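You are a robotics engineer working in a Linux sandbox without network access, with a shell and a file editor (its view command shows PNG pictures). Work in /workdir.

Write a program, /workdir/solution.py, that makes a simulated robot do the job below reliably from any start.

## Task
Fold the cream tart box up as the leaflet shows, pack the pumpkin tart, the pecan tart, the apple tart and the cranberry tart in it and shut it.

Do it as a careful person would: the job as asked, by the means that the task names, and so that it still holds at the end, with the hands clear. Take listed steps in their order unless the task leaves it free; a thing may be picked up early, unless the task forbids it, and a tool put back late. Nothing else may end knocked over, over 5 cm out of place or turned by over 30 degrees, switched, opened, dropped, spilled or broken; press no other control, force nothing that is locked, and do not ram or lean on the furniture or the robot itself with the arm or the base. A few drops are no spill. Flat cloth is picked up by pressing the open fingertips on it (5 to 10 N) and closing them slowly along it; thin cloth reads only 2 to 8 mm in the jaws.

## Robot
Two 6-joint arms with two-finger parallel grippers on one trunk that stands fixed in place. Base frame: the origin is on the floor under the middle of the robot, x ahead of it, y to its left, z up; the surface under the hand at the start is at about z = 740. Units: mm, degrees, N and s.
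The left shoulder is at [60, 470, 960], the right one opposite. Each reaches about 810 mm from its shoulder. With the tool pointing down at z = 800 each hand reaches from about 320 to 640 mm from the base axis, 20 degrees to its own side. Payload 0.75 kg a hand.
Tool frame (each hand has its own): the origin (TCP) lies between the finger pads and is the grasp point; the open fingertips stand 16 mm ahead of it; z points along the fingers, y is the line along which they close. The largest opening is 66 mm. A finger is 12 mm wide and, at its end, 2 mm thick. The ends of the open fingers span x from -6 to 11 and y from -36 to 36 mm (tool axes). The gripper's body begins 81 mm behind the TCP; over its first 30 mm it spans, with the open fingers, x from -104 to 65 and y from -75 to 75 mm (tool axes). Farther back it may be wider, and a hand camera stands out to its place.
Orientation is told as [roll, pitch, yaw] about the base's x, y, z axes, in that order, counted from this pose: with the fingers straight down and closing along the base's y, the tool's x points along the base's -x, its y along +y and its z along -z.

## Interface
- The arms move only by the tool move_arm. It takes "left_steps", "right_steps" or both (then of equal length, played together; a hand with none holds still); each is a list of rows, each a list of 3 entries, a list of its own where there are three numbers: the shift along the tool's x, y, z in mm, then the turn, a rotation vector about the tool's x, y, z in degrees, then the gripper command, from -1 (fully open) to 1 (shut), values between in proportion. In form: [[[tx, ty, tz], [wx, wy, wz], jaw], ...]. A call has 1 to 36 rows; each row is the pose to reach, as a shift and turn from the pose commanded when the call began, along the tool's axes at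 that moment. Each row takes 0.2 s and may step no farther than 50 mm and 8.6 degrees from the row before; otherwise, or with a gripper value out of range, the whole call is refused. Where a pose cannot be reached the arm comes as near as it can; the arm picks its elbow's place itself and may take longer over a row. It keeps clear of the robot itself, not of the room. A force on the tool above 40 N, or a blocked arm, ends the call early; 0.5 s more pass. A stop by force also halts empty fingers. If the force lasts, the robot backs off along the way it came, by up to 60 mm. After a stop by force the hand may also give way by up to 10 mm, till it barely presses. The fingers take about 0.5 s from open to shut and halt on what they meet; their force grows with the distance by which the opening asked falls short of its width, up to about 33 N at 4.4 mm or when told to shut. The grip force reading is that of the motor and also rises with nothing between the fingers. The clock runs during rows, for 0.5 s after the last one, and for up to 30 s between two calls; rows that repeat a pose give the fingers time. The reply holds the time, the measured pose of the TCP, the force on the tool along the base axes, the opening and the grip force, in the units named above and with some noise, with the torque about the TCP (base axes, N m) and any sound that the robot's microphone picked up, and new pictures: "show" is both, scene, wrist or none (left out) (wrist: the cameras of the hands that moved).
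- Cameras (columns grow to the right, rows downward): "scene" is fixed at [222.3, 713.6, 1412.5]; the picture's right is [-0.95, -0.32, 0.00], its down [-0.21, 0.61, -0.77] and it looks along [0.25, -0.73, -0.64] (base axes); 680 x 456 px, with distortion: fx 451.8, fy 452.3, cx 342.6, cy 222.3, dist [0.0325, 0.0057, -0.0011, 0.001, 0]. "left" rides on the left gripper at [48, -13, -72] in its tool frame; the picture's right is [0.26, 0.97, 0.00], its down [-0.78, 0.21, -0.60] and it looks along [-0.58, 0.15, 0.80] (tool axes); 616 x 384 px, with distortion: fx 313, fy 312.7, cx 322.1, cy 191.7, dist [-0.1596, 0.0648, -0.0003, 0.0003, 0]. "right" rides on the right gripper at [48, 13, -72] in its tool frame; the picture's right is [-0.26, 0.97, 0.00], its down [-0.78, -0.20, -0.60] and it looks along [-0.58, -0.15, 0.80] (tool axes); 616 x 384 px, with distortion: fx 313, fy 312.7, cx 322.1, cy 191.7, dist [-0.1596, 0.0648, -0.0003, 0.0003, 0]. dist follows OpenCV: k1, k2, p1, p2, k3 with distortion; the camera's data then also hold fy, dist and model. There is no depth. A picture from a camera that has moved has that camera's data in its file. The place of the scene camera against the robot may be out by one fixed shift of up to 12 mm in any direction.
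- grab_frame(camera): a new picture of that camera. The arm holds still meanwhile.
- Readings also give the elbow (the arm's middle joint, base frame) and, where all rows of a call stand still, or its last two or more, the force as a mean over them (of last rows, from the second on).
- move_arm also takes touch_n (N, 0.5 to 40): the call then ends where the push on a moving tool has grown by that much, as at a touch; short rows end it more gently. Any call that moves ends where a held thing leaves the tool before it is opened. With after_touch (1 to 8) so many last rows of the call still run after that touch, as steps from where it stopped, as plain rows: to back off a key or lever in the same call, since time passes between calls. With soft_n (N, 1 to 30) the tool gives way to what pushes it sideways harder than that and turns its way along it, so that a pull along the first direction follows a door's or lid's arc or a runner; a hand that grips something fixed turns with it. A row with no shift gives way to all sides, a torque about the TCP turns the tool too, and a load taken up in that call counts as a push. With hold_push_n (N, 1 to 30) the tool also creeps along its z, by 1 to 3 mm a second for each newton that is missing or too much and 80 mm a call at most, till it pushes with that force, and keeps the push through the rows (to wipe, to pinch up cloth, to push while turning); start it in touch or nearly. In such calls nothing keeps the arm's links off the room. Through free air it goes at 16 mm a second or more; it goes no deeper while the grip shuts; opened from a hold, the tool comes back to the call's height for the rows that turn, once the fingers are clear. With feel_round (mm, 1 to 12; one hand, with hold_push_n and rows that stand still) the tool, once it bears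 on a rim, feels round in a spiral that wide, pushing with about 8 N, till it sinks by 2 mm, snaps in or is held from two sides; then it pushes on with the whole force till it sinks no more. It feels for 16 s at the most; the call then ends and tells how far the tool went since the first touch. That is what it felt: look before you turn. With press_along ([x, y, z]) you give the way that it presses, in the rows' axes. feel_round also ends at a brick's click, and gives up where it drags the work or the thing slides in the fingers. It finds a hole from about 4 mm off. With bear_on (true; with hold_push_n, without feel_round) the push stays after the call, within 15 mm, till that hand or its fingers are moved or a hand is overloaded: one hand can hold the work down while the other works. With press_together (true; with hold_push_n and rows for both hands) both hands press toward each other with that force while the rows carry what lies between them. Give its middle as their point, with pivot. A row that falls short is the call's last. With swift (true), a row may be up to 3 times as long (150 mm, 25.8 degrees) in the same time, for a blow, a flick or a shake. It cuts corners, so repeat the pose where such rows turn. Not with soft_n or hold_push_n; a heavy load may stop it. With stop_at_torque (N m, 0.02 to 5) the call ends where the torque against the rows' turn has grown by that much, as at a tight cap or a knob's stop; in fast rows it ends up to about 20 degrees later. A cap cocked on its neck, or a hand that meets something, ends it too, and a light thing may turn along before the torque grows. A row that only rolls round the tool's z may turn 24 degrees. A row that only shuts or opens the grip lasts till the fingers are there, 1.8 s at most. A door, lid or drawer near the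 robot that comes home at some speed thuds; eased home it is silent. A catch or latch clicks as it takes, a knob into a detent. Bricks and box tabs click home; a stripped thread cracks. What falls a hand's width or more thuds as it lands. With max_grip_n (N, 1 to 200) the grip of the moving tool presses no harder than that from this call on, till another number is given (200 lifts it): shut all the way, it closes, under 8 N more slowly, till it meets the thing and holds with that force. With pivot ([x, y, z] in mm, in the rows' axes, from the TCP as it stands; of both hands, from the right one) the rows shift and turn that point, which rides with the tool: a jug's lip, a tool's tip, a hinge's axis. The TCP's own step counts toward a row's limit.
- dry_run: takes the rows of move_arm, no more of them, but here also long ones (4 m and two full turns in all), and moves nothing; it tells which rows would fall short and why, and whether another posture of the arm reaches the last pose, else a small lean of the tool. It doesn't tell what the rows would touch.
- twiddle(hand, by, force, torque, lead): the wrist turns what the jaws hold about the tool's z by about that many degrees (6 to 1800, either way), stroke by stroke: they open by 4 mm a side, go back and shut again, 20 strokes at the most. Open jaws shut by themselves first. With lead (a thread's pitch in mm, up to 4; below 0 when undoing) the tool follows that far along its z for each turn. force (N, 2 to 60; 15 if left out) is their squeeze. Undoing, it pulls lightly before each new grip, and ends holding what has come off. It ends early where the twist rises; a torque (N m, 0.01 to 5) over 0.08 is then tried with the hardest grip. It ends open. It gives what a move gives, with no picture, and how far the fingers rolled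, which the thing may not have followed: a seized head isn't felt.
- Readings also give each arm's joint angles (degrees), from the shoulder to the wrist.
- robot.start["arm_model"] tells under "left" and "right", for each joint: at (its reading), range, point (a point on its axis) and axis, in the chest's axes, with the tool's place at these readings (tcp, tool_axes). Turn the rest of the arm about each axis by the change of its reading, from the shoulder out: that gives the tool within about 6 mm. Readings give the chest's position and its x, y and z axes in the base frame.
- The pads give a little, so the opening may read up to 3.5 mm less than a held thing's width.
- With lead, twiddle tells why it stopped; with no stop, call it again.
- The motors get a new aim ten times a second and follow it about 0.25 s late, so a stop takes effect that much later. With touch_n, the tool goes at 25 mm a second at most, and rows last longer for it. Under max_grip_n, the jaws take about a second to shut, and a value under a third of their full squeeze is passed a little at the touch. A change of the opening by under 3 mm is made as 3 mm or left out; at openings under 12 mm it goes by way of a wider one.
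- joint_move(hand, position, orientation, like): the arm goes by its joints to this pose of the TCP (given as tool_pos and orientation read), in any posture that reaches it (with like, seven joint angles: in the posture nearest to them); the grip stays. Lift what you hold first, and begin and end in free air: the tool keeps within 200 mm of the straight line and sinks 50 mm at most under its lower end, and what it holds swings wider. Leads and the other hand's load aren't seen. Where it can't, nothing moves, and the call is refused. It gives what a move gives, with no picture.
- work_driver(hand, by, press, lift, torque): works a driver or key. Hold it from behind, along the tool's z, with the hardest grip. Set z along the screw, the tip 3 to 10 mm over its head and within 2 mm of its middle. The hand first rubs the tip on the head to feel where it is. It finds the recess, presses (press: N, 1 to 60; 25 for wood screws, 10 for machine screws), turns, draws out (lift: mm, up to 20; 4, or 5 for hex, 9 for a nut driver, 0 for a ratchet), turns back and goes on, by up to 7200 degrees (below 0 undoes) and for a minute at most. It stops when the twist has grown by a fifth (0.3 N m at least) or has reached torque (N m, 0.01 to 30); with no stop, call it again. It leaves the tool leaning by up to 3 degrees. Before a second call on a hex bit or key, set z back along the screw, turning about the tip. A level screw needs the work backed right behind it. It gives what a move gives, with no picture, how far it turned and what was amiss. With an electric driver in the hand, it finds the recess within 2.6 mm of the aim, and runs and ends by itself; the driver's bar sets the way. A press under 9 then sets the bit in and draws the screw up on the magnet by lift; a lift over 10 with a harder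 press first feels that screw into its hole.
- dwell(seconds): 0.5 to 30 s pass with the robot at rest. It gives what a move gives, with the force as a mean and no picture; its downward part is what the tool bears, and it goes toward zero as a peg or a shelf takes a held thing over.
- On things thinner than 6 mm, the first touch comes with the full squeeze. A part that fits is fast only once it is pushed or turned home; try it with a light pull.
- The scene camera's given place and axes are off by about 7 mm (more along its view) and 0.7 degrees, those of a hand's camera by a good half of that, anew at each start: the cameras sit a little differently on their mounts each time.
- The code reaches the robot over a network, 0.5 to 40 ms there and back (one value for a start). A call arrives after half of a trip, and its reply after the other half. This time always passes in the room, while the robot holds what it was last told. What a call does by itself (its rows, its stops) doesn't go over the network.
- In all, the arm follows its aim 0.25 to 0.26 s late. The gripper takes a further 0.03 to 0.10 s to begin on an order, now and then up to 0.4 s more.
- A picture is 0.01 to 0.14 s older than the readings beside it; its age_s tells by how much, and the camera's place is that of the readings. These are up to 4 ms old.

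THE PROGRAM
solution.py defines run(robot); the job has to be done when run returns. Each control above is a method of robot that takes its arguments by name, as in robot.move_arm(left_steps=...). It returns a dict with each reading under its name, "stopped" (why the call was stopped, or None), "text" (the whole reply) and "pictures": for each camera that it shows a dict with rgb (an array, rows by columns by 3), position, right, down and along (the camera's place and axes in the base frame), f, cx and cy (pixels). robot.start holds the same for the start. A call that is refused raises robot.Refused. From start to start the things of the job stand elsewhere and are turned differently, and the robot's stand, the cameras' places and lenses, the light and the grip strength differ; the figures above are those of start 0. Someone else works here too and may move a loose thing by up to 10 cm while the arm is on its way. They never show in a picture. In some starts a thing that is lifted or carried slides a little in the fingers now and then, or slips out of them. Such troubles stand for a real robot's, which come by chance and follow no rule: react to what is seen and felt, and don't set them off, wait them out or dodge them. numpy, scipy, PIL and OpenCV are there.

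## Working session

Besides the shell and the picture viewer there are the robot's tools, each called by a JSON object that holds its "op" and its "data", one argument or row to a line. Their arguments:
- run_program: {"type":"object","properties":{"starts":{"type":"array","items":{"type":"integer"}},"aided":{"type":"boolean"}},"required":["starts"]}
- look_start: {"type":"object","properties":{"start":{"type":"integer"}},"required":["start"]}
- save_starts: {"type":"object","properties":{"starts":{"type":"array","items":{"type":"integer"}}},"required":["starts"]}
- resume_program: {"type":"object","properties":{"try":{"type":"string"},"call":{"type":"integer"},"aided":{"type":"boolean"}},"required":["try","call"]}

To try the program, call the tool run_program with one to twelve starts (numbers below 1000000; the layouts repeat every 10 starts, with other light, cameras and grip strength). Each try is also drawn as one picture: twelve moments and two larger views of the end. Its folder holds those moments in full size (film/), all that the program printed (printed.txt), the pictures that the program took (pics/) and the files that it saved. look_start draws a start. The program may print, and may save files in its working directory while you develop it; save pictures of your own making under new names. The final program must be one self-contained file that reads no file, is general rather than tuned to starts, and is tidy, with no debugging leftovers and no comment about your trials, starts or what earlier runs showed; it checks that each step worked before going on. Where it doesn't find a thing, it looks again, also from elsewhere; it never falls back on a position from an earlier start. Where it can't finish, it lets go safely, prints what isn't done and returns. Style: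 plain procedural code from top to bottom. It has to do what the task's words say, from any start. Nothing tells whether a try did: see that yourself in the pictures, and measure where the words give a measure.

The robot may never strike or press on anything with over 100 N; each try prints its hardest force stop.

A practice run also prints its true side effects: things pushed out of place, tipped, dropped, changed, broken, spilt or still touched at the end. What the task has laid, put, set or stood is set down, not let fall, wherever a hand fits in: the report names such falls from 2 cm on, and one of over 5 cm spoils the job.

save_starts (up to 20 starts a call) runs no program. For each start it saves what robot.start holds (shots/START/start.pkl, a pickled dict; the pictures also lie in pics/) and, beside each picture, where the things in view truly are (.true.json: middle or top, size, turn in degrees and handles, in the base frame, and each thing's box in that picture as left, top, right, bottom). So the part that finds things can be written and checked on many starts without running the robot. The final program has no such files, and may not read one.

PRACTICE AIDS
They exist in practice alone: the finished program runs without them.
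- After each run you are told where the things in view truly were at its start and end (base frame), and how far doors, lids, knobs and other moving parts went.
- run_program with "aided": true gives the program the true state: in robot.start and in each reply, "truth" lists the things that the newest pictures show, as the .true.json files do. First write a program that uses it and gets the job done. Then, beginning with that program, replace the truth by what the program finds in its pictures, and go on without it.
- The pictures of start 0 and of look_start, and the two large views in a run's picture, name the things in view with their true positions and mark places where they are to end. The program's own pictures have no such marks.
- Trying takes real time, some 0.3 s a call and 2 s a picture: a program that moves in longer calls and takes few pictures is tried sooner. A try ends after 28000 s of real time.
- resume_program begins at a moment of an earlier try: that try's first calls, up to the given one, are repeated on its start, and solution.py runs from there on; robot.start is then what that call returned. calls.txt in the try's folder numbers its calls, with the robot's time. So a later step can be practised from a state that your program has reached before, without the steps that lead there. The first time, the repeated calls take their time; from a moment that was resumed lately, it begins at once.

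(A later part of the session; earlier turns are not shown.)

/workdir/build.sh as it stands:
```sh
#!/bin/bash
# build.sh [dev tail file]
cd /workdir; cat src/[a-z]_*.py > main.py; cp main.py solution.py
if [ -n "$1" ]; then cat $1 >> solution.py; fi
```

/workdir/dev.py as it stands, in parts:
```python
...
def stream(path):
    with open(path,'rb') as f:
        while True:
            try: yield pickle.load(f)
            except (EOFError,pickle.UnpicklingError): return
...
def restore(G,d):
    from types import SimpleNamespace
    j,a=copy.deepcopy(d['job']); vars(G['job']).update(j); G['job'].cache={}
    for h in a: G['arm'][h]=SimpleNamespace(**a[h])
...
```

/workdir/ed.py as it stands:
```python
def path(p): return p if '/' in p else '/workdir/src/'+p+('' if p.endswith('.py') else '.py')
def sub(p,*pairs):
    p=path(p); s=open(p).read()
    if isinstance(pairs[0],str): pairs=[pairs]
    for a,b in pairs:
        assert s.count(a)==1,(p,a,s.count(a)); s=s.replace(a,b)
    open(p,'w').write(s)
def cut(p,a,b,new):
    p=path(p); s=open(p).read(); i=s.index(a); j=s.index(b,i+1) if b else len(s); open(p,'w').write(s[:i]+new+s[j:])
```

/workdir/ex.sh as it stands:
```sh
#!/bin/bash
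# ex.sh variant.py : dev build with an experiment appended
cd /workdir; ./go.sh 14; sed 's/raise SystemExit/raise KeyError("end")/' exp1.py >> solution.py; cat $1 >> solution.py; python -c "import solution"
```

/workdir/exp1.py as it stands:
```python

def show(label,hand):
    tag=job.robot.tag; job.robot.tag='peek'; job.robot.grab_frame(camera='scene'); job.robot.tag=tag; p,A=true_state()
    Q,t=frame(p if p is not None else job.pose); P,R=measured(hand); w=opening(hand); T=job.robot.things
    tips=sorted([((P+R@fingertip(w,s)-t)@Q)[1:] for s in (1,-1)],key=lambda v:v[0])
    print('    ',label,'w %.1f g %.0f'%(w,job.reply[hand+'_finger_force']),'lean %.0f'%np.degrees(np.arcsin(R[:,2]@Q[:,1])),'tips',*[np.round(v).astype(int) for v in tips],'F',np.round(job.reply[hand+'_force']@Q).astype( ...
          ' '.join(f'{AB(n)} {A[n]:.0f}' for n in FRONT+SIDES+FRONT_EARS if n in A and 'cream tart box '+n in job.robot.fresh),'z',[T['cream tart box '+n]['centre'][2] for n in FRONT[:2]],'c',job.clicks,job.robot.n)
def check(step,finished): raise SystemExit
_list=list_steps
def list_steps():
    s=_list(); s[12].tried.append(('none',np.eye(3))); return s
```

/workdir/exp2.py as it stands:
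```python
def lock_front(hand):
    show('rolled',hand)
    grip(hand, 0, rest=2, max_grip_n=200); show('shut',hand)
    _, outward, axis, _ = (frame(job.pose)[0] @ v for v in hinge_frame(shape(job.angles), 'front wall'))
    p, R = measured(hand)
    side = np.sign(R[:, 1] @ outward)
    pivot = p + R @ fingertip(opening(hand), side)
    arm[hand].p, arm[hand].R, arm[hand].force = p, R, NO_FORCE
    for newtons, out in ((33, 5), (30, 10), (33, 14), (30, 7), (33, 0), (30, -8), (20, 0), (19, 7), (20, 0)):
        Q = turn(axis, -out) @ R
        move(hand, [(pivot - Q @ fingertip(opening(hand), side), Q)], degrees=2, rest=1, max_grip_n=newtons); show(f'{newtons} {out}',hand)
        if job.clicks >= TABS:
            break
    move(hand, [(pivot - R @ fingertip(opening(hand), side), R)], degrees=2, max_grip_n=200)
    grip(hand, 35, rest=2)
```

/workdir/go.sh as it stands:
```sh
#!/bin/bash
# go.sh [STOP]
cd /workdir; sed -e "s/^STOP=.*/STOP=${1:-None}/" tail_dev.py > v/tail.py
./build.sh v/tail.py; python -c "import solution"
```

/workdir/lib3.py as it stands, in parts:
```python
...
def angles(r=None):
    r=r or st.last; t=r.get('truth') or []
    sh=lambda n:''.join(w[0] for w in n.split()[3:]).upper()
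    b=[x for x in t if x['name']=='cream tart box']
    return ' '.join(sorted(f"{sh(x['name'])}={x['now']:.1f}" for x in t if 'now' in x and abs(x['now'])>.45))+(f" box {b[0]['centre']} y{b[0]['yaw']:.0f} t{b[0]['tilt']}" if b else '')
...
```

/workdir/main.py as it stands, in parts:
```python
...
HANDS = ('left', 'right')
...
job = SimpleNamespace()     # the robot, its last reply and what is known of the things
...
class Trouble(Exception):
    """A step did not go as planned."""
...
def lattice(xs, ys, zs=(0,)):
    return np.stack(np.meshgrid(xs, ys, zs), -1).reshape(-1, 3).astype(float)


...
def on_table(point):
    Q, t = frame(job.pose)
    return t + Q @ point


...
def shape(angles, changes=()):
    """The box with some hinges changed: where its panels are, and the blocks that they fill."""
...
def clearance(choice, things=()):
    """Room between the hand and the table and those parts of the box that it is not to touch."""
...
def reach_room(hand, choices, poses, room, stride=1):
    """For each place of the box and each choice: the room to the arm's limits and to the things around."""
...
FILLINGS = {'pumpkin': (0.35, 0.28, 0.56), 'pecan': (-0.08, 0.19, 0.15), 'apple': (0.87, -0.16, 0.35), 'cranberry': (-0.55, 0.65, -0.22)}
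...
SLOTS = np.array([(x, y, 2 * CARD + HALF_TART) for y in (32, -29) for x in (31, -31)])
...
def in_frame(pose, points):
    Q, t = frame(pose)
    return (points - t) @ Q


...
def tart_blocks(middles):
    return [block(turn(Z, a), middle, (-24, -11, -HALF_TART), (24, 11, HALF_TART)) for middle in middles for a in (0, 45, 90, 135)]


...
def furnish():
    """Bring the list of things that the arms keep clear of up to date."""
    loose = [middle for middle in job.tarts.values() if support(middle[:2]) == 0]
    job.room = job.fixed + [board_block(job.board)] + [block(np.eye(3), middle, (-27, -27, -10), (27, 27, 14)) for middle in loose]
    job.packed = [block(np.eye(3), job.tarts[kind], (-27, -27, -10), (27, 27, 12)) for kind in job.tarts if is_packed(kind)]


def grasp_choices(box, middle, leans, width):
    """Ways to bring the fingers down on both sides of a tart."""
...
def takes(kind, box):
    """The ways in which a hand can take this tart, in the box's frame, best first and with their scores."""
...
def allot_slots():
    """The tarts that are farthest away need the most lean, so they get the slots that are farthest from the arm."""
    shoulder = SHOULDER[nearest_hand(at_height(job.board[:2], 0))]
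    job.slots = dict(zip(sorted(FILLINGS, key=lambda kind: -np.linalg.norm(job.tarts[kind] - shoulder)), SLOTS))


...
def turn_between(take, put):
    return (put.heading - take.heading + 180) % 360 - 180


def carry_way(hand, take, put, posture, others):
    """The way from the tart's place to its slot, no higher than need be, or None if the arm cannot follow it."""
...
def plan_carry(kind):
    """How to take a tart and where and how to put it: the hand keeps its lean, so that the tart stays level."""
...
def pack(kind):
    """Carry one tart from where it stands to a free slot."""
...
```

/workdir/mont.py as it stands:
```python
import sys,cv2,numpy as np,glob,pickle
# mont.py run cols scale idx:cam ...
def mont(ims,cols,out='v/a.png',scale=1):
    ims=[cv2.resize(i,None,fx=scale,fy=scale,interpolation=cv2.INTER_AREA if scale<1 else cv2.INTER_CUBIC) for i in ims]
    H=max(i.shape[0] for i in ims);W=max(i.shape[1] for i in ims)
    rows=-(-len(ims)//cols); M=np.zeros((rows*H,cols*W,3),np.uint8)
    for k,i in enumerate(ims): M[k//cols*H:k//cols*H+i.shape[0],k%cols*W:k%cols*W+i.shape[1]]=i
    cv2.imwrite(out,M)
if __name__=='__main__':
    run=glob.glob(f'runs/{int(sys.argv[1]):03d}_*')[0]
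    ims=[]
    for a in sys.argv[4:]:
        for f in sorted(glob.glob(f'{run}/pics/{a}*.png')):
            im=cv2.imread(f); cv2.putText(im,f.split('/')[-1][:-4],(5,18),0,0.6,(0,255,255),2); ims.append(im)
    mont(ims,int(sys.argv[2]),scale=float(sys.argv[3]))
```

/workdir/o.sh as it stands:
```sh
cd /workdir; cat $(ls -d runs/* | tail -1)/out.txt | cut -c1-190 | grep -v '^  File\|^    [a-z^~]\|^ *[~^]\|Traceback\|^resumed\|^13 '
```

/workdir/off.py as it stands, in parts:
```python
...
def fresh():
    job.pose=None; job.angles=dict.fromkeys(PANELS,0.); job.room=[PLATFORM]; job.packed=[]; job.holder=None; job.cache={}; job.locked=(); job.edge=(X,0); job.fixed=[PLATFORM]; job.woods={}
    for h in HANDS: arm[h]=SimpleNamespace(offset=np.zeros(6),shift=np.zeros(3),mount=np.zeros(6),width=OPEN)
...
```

```bash
cd /workdir; ./o.sh
```

```text
  > roll the inner wall in and lock it top None
   hand right cost 0.0 clear 16 posture 0 n 564
     rolled w 20.7 g 20 lean 2 tips [-82  19] [-62  19] F [-3 -3  6] FW 89 WT 97 IW 62 LS 91 RS 91 LFE 90 RFE 90 z [767.0, 792.0] c 0 587
     shut w 20.5 g 20 lean 2 tips [-82  19] [-62  19] F [-4 -5  9] FW 89 WT 97 IW 62 LS 91 RS 91 LFE 90 RFE 90 z [767.0, 792.0] c 0 589
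     33 5 w 19.9 g 19 lean 7 tips [-83  19] [-63  21] F [4 3 1] FW 89 WT 96 IW 63 LS 91 RS 91 LFE 90 RFE 90 z [767.0, 792.0] c 0 591
     30 10 w 19.6 g 18 lean 12 tips [-83  19] [-64  23] F [3 3 0] FW 89 WT 96 IW 63 LS 91 RS 91 LFE 90 RFE 90 z [767.0, 792.0] c 0 593
     33 14 w 19.4 g 17 lean 16 tips [-83  19] [-64  24] F [4 4 0] FW 89 WT 96 IW 64 LS 91 RS 91 LFE 90 RFE 90 z [767.0, 792.0] c 0 595
     30 7 w 19.2 g 17 lean 9 tips [-83  20] [-64  23] F [-6 -7  8] FW 89 WT 96 IW 64 LS 91 RS 91 LFE 90 RFE 90 z [767.0, 792.0] c 0 597
     33 0 w 19.6 g 18 lean 2 tips [-83  21] [-63  22] F [-6 -7  7] FW 89 WT 96 IW 64 LS 91 RS 91 LFE 90 RFE 90 z [767.0, 792.0] c 0 599
     30 -8 w 21.5 g 22 lean -6 tips [-84  22] [-63  20] F [-7 -8  7] FW 89 WT 96 IW 64 LS 91 RS 91 LFE 90 RFE 90 z [767.0, 792.0] c 0 601
     20 0 w 19.6 g 18 lean 2 tips [-83  22] [-63  22] F [3 2 3] FW 89 WT 95 IW 65 LS 91 RS 91 LFE 90 RFE 90 z [767.0, 792.0] c 0 603
     19 7 w 18.6 g 15 lean 9 tips [-83  21] [-64  24] F [ 2  1 -2] FW 89 WT 95 IW 65 LS 91 RS 91 LFE 90 RFE 90 z [767.0, 792.0] c 0 605
     20 0 w 19.0 g 21 lean 2 tips [-83  22] [-64  23] F [-7 -7 10] FW 89 WT 95 IW 65 LS 91 RS 91 LFE 90 RFE 90 z [767.0, 792.0] c 0 607
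     rolled w 22.2 g 4 lean 2 tips [-83  17] [-61  17] F [-5 -4  6] FW 89 WT 98 IW 62 LS 91 RS 91 LFE 90 RFE 90 z [767.0, 792.0] c 0 617
     shut w 21.3 g 21 lean 2 tips [-83  17] [-62  17] F [-4 -4  6] FW 89 WT 96 IW 64 LS 91 RS 91 LFE 90 RFE 90 z [767.0, 792.0] c 0 619
     33 5 w 20.5 g 20 lean 7 tips [-83  17] [-62  19] F [5 4 0] FW 89 WT 96 IW 64 LS 91 RS 91 LFE 90 RFE 90 z [767.0, 792.0] c 0 621
     30 10 w 20.1 g 19 lean 12 tips [-83  17] [-63  21] F [ 6  5 -1] FW 89 WT 95 IW 65 LS 91 RS 91 LFE 90 RFE 90 z [767.0, 792.0] c 0 623
     33 14 w 19.9 g 18 lean 16 tips [-83  17] [-64  22] F [ 6  5 -1] FW 89 WT 95 IW 65 LS 91 RS 91 LFE 90 RFE 90 z [767.0, 792.0] c 0 625
     30 7 w 19.8 g 18 lean 9 tips [-83  18] [-63  21] F [-6 -8  8] FW 89 WT 95 IW 65 LS 91 RS 91 LFE 90 RFE 90 z [767.0, 792.0] c 0 627
     33 0 w 20.3 g 19 lean 2 tips [-83  18] [-63  19] F [-7 -8  8] FW 89 WT 95 IW 65 LS 91 RS 91 LFE 90 RFE 90 z [767.0, 792.0] c 0 629
     30 -8 w 22.2 g 22 lean -6 tips [-84  18] [-62  16] F [-6 -9  7] FW 89 WT 93 IW 68 LS 91 RS 91 LFE 90 RFE 90 z [767.0, 792.0] c 0 631
     20 0 w 18.8 g 22 lean 2 tips [-83  18] [-64  19] F [0 1 0] FW 89 WT 88 IW 75 LS 91 RS 91 LFE 90 RFE 90 z [767.0, 793.0] c 0 633
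     19 7 w 16.7 g 17 lean 9 tips [-83  18] [-66  21] F [3 1 3] FW 89 WT 82 IW 84 LS 91 RS 91 LFE 90 RFE 90 z [767.0, 793.0] c 0 635
     20 0 w 16.9 g 18 lean 2 tips [-83  19] [-66  19] F [-7 -6  7] FW 89 WT 82 IW 84 LS 91 RS 91 LFE 90 RFE 90 z [767.0, 793.0] c 0 637
     rolled w 20.3 g 20 lean 2 tips [-83  17] [-63  17] F [-4 -3  5] FW 89 WT 92 IW 69 LS 91 RS 91 LFE 90 RFE 90 z [767.0, 792.0] c 0 649
     shut w 20.3 g 20 lean 2 tips [-83  17] [-63  17] F [-4 -5  6] FW 89 WT 92 IW 70 LS 91 RS 91 LFE 90 RFE 90 z [767.0, 792.0] c 0 651
     33 5 w 16.7 g 22 lean 6 tips [-83  17] [-66  19] F [2 1 1] FW 89 WT 82 IW 85 LS 91 RS 91 LFE 90 RFE 90 z [767.0, 793.0] c 0 653
     30 10 w 14.2 g 18 lean 11 tips [-83  17] [-69  20] F [3 2 1] FW 89 WT 74 IW 98 LS 91 RS 91 LFE 90 RFE 90 z [767.0, 794.0] c 0 655
     33 14 w 14.4 g 18 lean 16 tips [-83  17] [-69  21] F [5 4 0] FW 89 WT 72 IW 100 LS 91 RS 91 LFE 90 RFE 90 z [767.0, 794.0] c 0 657
     30 7 w 13.3 g 16 lean 9 tips [-83  17] [-70  19] F [-5 -5  6] FW 89 WT 73 IW 100 LS 91 RS 91 LFE 90 RFE 90 z [767.0, 794.0] c 0 659
     33 0 w 13.1 g 16 lean 2 tips [-83  17] [-70  18] F [-6 -7  6] FW 89 WT 72 IW 100 LS 91 RS 91 LFE 90 RFE 90 z [767.0, 794.0] c 0 661
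     30 -8 w 14.1 g 17 lean -6 tips [-84  17] [-70  16] F [-5 -7  4] FW 90 WT 70 IW 103 LS 91 RS 91 LFE 90 RFE 90 z [767.0, 794.0] c 0 663
     20 0 w 8.6 g 16 lean 1 tips [-82  16] [-74  17] F [1 1 2] FW 90 WT 70 IW 110 LS 91 RS 91 LFE 90 RFE 90 z [767.0, 794.0] c 0 665
     19 7 w 10.4 g 21 lean 9 tips [-83  15] [-72  17] F [ 8  9 -6] FW 90 WT 70 IW 109 LS 91 RS 91 LFE 90 RFE 90 z [767.0, 794.0] c 0 667
     20 0 w 8.7 g 17 lean 2 tips [-82  16] [-74  16] F [-6 -6  5] FW 90 WT 80 IW 100 LS 90 RS 91 LFE 90 RFE 90 z [767.0, 793.0] c 2 669
KeyError: 'end'
calls 674 robot s 1165.8 real s 214 cpu 2 01:52:48
```

```bash
cd /workdir; python - <<'E'
from ed import sub
sub('f_steps',"(147, 8, 34, -1, 5), (163, 2, 36, -1, 4)]","(147, 8, 34, -1, 5), (160, 2, 37, -1, 4), (160, 2, 45, -1, 2)]")
E
./ex.sh exp2.py
```

```text
(no output)
```

{"op": "resume_program", "data": {
  "try": "096_start106",
  "call": 564,
  "aided": true
}}

```text
start 106: the program ran to its end; ended at 1101 s after 47 calls; force stops 0; side effects: none; picture: runs/101_start106/film.png
truly, at the start (base frame, mm): cream tart box middle [419.0, 138.0, 741.0], turned 62.0 degrees; pumpkin tart middle [526.0, -133.0, 762.0], turned -38.0 degrees; cream tart box inside top [418.0, 139.0, 743.0], turned 62.0 degrees; pecan tart middle [594.0, -185.0, 762.0], turned 2.0 degrees; apple tart middle [585.0, -57.0, 762.0], turned 42.0 degrees; cranberry tart middle [653.0, -109.0, 762.0], turned 82.0 degrees; cream tart box back wall middle [325.0, 188.0, 741.0], turned to -0.0 degrees (shut 90.0, open 0.0); cream tart box right back ear middle [375.0, 283.0, 741.0], turned to 0.0 degrees (shut 90.0, open 0.0); cream tart box right side middle [470.0, 233.0, 741.0], turned to -0.0 degrees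 (shut 90.0, open 0.0); cream tart box left back ear middle [275.0, 94.0, 741.0], turned to 0.0 degrees (shut 90.0, open 0.0); cream tart box left side middle [369.0, 43.0, 741.0], turned to -0.0 degrees (shut 90.0, open 0.0); cream tart box lid middle [234.0, 236.0, 741.0], turned to 0.0 degrees (shut 90.0, open 0.0); cream tart box right lid wing middle [277.0, 323.0, 741.0], turned to 0.0 degrees (shut 90.0, open 0.0); cream tart box front wall middle [514.0, 88.0, 741.0], turned to -0.0 degrees (shut 90.0, open 0.0); cream tart box right front ear middle [564.0, 182.0, 741.0], turned to -0.0 degrees (shut 90.0, open 0.0); cream tart box left lid wing middle [186.0, 152.0, 741.0], turned to 0.0 degrees (shut 90.0, open 0.0)
truly, at the end (base frame, mm): cream tart box middle [356.0, 49.0, 742.0], turned 6.0 degrees; pumpkin tart middle [526.0, -133.0, 762.0], turned -38.0 degrees; cream tart box inside top [356.0, 51.0, 743.0], turned 6.0 degrees; pecan tart middle [594.0, -185.0, 762.0], turned 2.0 degrees; apple tart middle [585.0, -57.0, 762.0], turned 42.0 degrees; cranberry tart middle [653.0, -109.0, 762.0], turned 82.0 degrees; cream tart box wall top middle [365.0, -29.0, 793.0], turned to 81.4 degrees (shut 90.0, open 0.0); cream tart box inner wall middle [365.0, -25.0, 768.0], turned to 97.7 degrees (shut 90.0, open 0.0); cream tart box front wall middle [366.0, -32.0, 767.0], turned to 89.5 degrees (shut 90.0, open 0.0); cream tart box left back ear middle [295.0, 121.0, 767.0], turned to 90.8 degrees (shut 90.0, open 0.0); cream tart box right front ear middle [416.0, -23.0, 766.0], turned to 89.6 degrees (shut 90.0, open 0.0); cream tart box left front ear middle [314.0, -35.0, 767.0], turned to 89.6 degrees (shut 90.0, open 0.0); cream tart box right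 back ear middle [400.0, 132.0, 766.0], turned to 91.3 degrees (shut 90.0, open 0.0); cream tart box back wall middle [344.0, 156.0, 741.0], turned to -0.0 degrees (shut 90.0, open 0.0); cream tart box left side middle [276.0, 40.0, 767.0], turned to 90.6 degrees (shut 90.0, open 0.0); cream tart box right side middle [437.0, 58.0, 767.0], turned to 91.4 degrees (shut 90.0, open 0.0)
truly, parts that move: cream tart box back wall turns from 90 (shut) to 0 (open) degrees: -0 at the start, -0 to -0 on the way, -0 at the end; cream tart box right back ear turns from 90 (shut) to 0 (open) degrees: 0 at the start, 0 to 91.4 on the way, 91.3 at the end; cream tart box right side turns from 90 (shut) to 0 (open) degrees: -0 at the start, -0 to 91.9 on the way, 91.4 at the end; cream tart box left back ear turns from 90 (shut) to 0 (open) degrees: 0 at the start, 0 to 90.9 on the way, 90.8 at the end; cream tart box left side turns from 90 (shut) to 0 (open) degrees: -0 at the start, -0 to 90.7 on the way, 90.6 at the end; cream tart box lid turns from 90 (shut) to 0 (open) degrees: 0 at the start, 0 to 0 on the way, 0 at the end; cream tart box right lid wing turns from 90 (shut) to 0 (open) degrees: 0 at the start, 0 to 0 on the way, 0 at the end; cream tart box front wall turns from 90 (shut) to 0 (open) degrees: -0 at the start, -0 to 90.5 on the way, 89.5 at the end
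```

```bash
cd /workdir; ./o.sh | sed 's/ LS .* z / /'
```

```text
  > roll the inner wall in and lock it top None
   hand right cost 0.0 clear 16 posture 0 n 564
     rolled w 26.2 g 1 lean 2 tips [-84   9] [-58  10] F [-2 -1  4] FW 89 WT 98 IW 61 [767.0, 792.0] c 0 586
     shut w 24.3 g 22 lean 2 tips [-83   7] [-58   8] F [-4 -2  7] FW 89 WT 96 IW 64 [767.0, 792.0] c 0 588
     33 5 w 20.9 g 22 lean 7 tips [-82   8] [-62  10] F [3 2 1] FW 89 WT 87 IW 77 [767.0, 793.0] c 0 590
     30 10 w 15.0 g 22 lean 12 tips [-82   8] [-68  11] F [4 3 0] FW 89 WT 73 IW 99 [767.0, 794.0] c 0 592
     33 14 w 16.1 g 22 lean 16 tips [-83   8] [-67  12] F [ 7  7 -2] FW 89 WT 71 IW 101 [767.0, 794.0] c 0 594
     30 7 w 14.2 g 21 lean 9 tips [-83   8] [-69  10] F [-5 -6  6] FW 89 WT 72 IW 101 [767.0, 794.0] c 0 596
     33 0 w 13.7 g 22 lean 2 tips [-83   8] [-69   9] F [-4 -5  4] FW 89 WT 72 IW 101 [767.0, 794.0] c 0 598
     30 -8 w 9.1 g 23 lean -6 tips [-84   8] [-75   7] F [-7 -6  4] FW 90 WT 73 IW 107 [767.0, 794.0] c 0 600
     20 0 w 8.6 g 22 lean 2 tips [-83   7] [-74   7] F [ 7  7 -2] FW 90 WT 73 IW 107 [767.0, 794.0] c 0 602
     19 7 w 11.0 g 22 lean 9 tips [-83   6] [-72   8] F [ 9 11 -4] FW 90 WT 72 IW 106 [767.0, 794.0] c 0 604
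     20 0 w 8.6 g 22 lean 2 tips [-83   6] [-74   6] F [-5 -7  4] FW 90 WT 81 IW 99 [767.0, 793.0] c 2 606
KeyError: 'end'
calls 611 robot s 1100.6 real s 90 cpu 2 01:57:49
```

```bash
cd /workdir; python - <<'E'
from ed import sub
sub('f_steps',"(160, 2, 45, -1, 2)]","(160, 2, 43, -1, 2)]")
sub('f_steps',"(20, 0), (19, 7), (20, 0)):","(20, 0), (19, 7), (20, 0)) * 2:")
E
./build.sh; cat > t73.py <<'E'
import sys,glob,collections
from off import *
def load(run,tag):
    fresh()
    for d in dev.stream(run+'/log.pkl'):
        if 'left_tool_pos' in d['r']: job.reply=d['r']
        if d['call']=='mark' and d['tag']==tag: dev.restore(vars(M),d); return True
load('runs/096_start106','step22'); angles=dict(job.angles)
print({k:round(v) for k,v in angles.items()})
load('runs/096_start108','step20'); print(job.pose,job.tarts,job.slots)
job.angles=angles; rng=np.random.default_rng(0)
true={'pumpkin':[530,-94,762],'pecan':[587,-159,762],'apple':[602,-31,762],'cranberry':[659,-95,762]}
job.tarts={k:np.array(v,float) for k,v in true.items()}; allot_slots(); print(job.slots)
for pose in ([372,47,4],[378,45,6],[380,50,6]):
  for t in range(6):
    job.pose=np.array(pose,float)+rng.normal(size=3)*[1,1,.5]
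    for k in list(FILLINGS)[:3]: job.tarts[k]=on_table(job.slots[k]+np.r_[rng.normal(size=2)*3,0])
    furnish(); others=[in_frame(job.pose,job.tarts[k]) for k in list(FILLINGS)[:3]]; slot=job.slots['cranberry']
    opts=takes('cranberry',shape(job.angles)); leans={o[2].lean for o in opts}
    puts=[c for c in grasp_choices(shape(job.angles),slot,leans,58) if clearance(c,tart_blocks(others))>0]
    rooms=reach_room(opts[0][1],puts,job.pose[None],job.room)[0][0] if puts else []
    t0=time.time()
    try: plan_carry('cranberry'); r='ok'
    except Trouble as e: r=str(e)
    print(job.pose,'gap %.0f'%min(np.linalg.norm((slot-o)[:2]) for o in others),'takes',len(opts),sorted(leans),'puts',len(puts),'reached',[(p.lean,p.heading,round(p.clear),round(x)) for p,x in zip(puts,rooms) if x>0][:5],r,'%.1f'%(time.time()-t0))
E
python t73.py
```

```text
{'front wall': 90, 'wall top': 86, 'inner wall': 93, 'back wall': 24, 'lid': 10, 'lid flap': 63, 'left side': 90, 'left front ear': 90, 'left back ear': 91, 'left lid wing': 93, 'right side': 90, 'right front ear': 90, 'right back ear': 90, 'right lid wing': 93}
None {'pumpkin': array([362.2, -39.5, 753. ]), 'pecan': array([417.8, -20.8, 753. ]), 'apple': array([341.8,  17.6, 753. ]), 'cranberry': array([ 655.3, -109.5,  762. ])} {'cranberry': array([31., 32., 13.]), 'apple': array([-31.,  32.,  13.]), 'pecan': array([ 31., -29.,  13.]), 'pumpkin': array([-31., -29.,  13.])}
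{'cranberry': array([31., 32., 13.]), 'apple': array([-31.,  32.,  13.]), 'pecan': array([ 31., -29.,  13.]), 'pumpkin': array([-31., -29.,  13.])}
[372.1  46.9   4.3] gap 57 takes 17 [-42, -35, 35, 42] puts 5 reached [(-35, 270, 0, 18)] ok 1.8
[370.7  46.4   4. ] gap 63 takes 17 [-42, -35, 35, 42] puts 14 reached [(42, 0, 0, 8), (42, 40, 0, 7), (35, 0, 1, 5), (35, 40, 3, 18), (35, 90, 2, 18)] ok 1.7
[372.4  48.    3.9] gap 58 takes 17 [-42, -35, 35, 42] puts 7 reached [(35, 90, 2, 18), (-35, 270, 3, 18)] ok 1.8
[371.1  46.5   4.1] gap 59 takes 17 [-42, -35, 35, 42] puts 10 reached [(42, 0, 0, 8), (35, 0, 1, 5), (35, 90, 2, 18), (-35, 180, 0, 6), (-35, 270, 3, 18)] ok 1.7
[371.3  46.9   4.4] gap 57 takes 17 [-42, -35, 35, 42] puts 6 reached [(35, 90, 2, 18), (-35, 270, 3, 18)] ok 1.6
[371.7  48.5   5. ] gap 62 takes 18 [-42, -35, 35, 42] puts 14 reached [(42, 0, 0, 8), (42, 10, 0, 18), (35, 0, 1, 4), (35, 10, 1, 18), (35, 90, 2, 18)] ok 1.6
[376.7  45.4   6.2] gap 62 takes 19 [-42, -35, 35, 42] puts 13 reached [(42, 0, 0, 11), (35, 0, 1, 7), (35, 80, 2, 18), (35, 90, 2, 18), (-35, 180, 0, 8)] ok 1.5
[377.5  45.3   5.9] gap 62 takes 19 [-42, -35, 35, 42] puts 17 reached [(42, 0, 0, 10), (42, 10, 0, 18), (42, 40, 1, 5), (35, 0, 1, 7), (35, 10, 4, 18)] ok 1.5
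[379.   44.4   6.9] gap 56 takes 18 [-42, -35, 35, 42] puts 7 reached [(42, 0, 0, 12), (35, 0, 1, 9), (-35, 180, 0, 10), (-42, 180, 1, 12)] ok 1.5
[377.4  44.6   5.5] gap 57 takes 18 [-42, -35, 35, 42] puts 8 reached [(35, 80, 2, 18), (35, 90, 2, 18), (-35, 270, 3, 18)] ok 1.8
[377.7  46.6   5.8] gap 61 takes 19 [-42, -35, 35, 42] puts 12 reached [(42, 0, 0, 9), (35, 0, 1, 5), (35, 50, 3, 16), (35, 90, 2, 18), (-35, 180, 0, 6)] ok 1.7
[376.6  45.5   6.5] gap 64 takes 18 [-42, -35, 35, 42] puts 16 reached [(42, 0, 0, 11), (42, 10, 0, 18), (35, 0, 1, 8), (35, 10, 3, 18), (35, 80, 1, 18)] ok 1.7
[377.7  50.4   5.7] gap 59 takes 19 [-42, -35, 35, 42] puts 11 reached [(35, 80, 2, 18), (35, 90, 2, 18), (-35, 180, 0, 2), (-35, 270, 3, 18), (-42, 180, 0, 6)] ok 1.7
[380.7  50.8   6.6] gap 62 takes 18 [-42, -35, 35, 42] puts 15 reached [(42, 0, 0, 5), (42, 10, 0, 18), (35, 0, 1, 1), (35, 10, 2, 18), (35, 90, 2, 18)] ok 1.8
[378.6  50.3   5.7] gap 58 takes 19 [-42, -35, 35, 42] puts 7 reached [(42, 0, 0, 5), (35, 0, 1, 1), (-35, 180, 0, 2), (-42, 180, 1, 5)] ok 1.7
[381.   51.4   6.6] gap 60 takes 18 [-42, -35, 35, 42] puts 11 reached [(42, 0, 0, 5), (35, 90, 2, 18), (-35, 180, 0, 1), (-35, 270, 3, 18), (-42, 180, 1, 5)] ok 1.7
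[380.3  49.6   5. ] gap 62 takes 18 [-42, -35, 35, 42] puts 11 reached [(42, 0, 0, 4), (35, 90, 2, 18), (-35, 180, 0, 0), (-35, 270, 3, 18), (-42, 180, 1, 4)] ok 1.7
[379.5  50.    5.3] gap 60 takes 18 [-42, -35, 35, 42] puts 21 reached [(42, 0, 0, 4), (42, 10, 0, 18), (42, 20, 0, 18), (42, 40, 1, 7), (35, 10, 4, 17)] ok 1.7
```

```bash
cd /workdir; cp main.py main_old.py; python - <<'E'
from ed import sub,cut
sub('g_pack','''def is_packed(kind):
    return (np.abs(in_frame(job.pose, job.tarts[kind])[:2] - [0, 1.5]) < [45, 40]).all()
''','''def room_to_lid(middle):
    """How far a tart at this place in the box is out of the way of the lid's wings and flap."""
    return ([47, 43] - np.abs(middle[:2] - [0, 4])).min()


def is_packed(kind):
    return room_to_lid(in_frame(job.pose, job.tarts[kind])) > 0
''')
cut('g_pack','def plan_carry(kind):','def pack(kind):','''def pairings(options, place, others):
    """Each way to take a tart with each way to put it at this place, and their score. The hand keeps its lean, so that the tart stays level."""
    if room_to_lid(place) < 1 or any(np.linalg.norm((place - other)[:2]) < 53 for other in others):
        return
    for hand in HANDS:
        leans = {take.lean for _, by, take, _ in options if by == hand}
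        puts = [c for c in grasp_choices(shape(job.angles), place, leans, 58) if clearance(c, tart_blocks(others)) > 0]
        rooms = reach_room(hand, puts, job.pose[None], job.room)[0][0] if puts else []
        for (put, room), (score, by, take, posture) in itertools.product(zip(puts, rooms), options):
            if room > 0 and by == hand and take.lean == put.lean:
                yield min(room, put.clear) + score - abs(turn_between(take, put)) / 25, hand, take, put, posture


def plan_carry(kind):
    """How to take a tart and where and how to put it; it goes a little off its slot if the others leave too little room."""
    others = [in_frame(job.pose, middle) for name, middle in job.tarts.items() if name != kind]
    options = takes(kind, shape(job.angles))
    for shifts in ((0,), (-4, 0, 4), (-8, 0, 8), (0, 8, 14)):
        pairs = [(score - 20 * (slot != job.slots[kind]).any(), *pair) for slot in SLOTS for by in lattice(shifts, shifts)
                 for score, *pair in pairings(options, slot + by * np.sign(slot), others)]
        for _, hand, take, put, posture in sorted(pairs, key=lambda pair: -pair[0])[:40]:
            way = carry_way(hand, take, put, posture, others)
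            if way:
                return SimpleNamespace(hand=hand, posture=posture, take=take.way, way=way, put=put.way)
    raise Trouble(f'no way into the box for the {kind} tart')


''')
E
./build.sh; cat > t74.py <<'E'
import sys,glob,collections
from off import *
import main_old as O
O.job=job; O.arm=arm
def load(run,tag):
    fresh()
    for d in dev.stream(run+'/log.pkl'):
        if 'left_tool_pos' in d['r']: job.reply=d['r']
        if d['call']=='mark' and d['tag']==tag: dev.restore(vars(M),d); return True
for run in sys.argv[1:]:
    load(run,'step22'); rng=np.random.default_rng(0); base=dict(job.tarts); print(run,job.pose,[in_frame(job.pose,base[k])[:2]-job.slots[k][:2] for k in list(FILLINGS)[:3]])
    out=collections.Counter(); T=[]
    for t in range(14):
        for k in list(FILLINGS)[:3]: job.tarts[k]=on_table(job.slots[k]+np.r_[rng.normal(size=2)*(4 if t<10 else 8),0])
        furnish(); res=[]
        for m in (O,M):
            t0=time.time()
            try: m.plan_carry('cranberry'); res.append('ok')
            except m.Trouble as e: res.append('no')
        T.append(time.time()-t0); out[(t<10,*res)]+=1
    print(dict(out),'max s %.0f'%max(T))
E
python t74.py runs/096_start106 runs/096_start100 > v/o1.txt & python t74.py runs/096_start105 runs/096_start107; wait; cat v/o1.txt
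```

```text
runs/096_start105 [341.2  24.4   5.6] [array([0.4, 1. ]), array([-2.4,  0.2]), array([-0.4, -1.2])]
{(True, 'ok', 'ok'): 10, (False, 'ok', 'ok'): 4} max s 2
runs/096_start107 [379.5 -27.9 -18. ] [array([-4.2,  0.8]), array([-0.3,  0.6]), array([-1.1, -0.2])]
{(True, 'ok', 'ok'): 10, (False, 'ok', 'ok'): 4} max s 3
runs/096_start106 [382.3  -2.9  18. ] [array([0.6, 0.3]), array([-2.8,  1. ]), array([-1.2, -0.1])]
{(True, 'ok', 'ok'): 10, (False, 'ok', 'ok'): 4} max s 2
runs/096_start100 [379.  -50.2  -5.8] [array([-0.9, -0.5]), array([-2.6, -1.7]), array([-1.1, -2.7])]
{(True, 'ok', 'ok'): 10, (False, 'ok', 'ok'): 4} max s 3
```

```bash
cd /workdir; python - <<'E'
s=open('t74.py').read()
s=s.replace("    load(run,'step22'); rng","""    load('runs/096_start106','step22'); angles=dict(job.angles); load('runs/096_start108','step20'); job.angles=angles; job.pose=np.array(eval(run),float); job.tarts['cranberry']=np.array([659,-95,762.])
    rng""").replace("range(14)","range(24)").replace("t<10","t<16")
open('t75.py','w').write(s)
E
python t75.py 372,47,4 > v/o1.txt & python t75.py 380,50,6; wait; cat v/o1.txt; grep -h "carry\|^19 \|^22 " runs/096_start108/out.txt | tail -4
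```

```text
380,50,6 [380.  50.   6.] [array([  4. , -58.2]), array([ -0.9, -45.4]), array([-10.4, -60.3])]
{(True, 'ok', 'ok'): 16, (False, 'ok', 'ok'): 6, (False, 'no', 'ok'): 2} max s 3
372,47,4 [372.  47.   4.] [array([ 15.2, -56.7]), array([  9.9, -41.8]), array([ -1.2, -59.3])]
{(True, 'ok', 'ok'): 16, (False, 'ok', 'ok'): 6, (False, 'no', 'ok'): 2} max s 3
   carry [338.5 100.7   6. ] [380.  50.  -6.] n 332
   carry [380.2  48.1  -6. ] [360. 100.   6.] n 379
   carry [360.4  99.9   8. ] [320. 100.  30.] n 476
   carry [315.9 111.5  31.1] [340.  75.  18.] n 599
```

```bash
cd /workdir; rm -f main_old.py; ./go.sh; grep -n "^STOP\|^SKIP\|^OVERRIDE\|^TRACE\|^TRIES" solution.py; sed -i 's/^TRIES=4/TRIES=9/' tail_dev.py; ./go.sh; df -h /workdir | tail -1
```

```text
2456:TRIES=4
2457:STOP=None
2458:SKIP=False
2459:OVERRIDE=False
2460:TRACE=()
/dev/vda        252G   26G   56G  32% /
```

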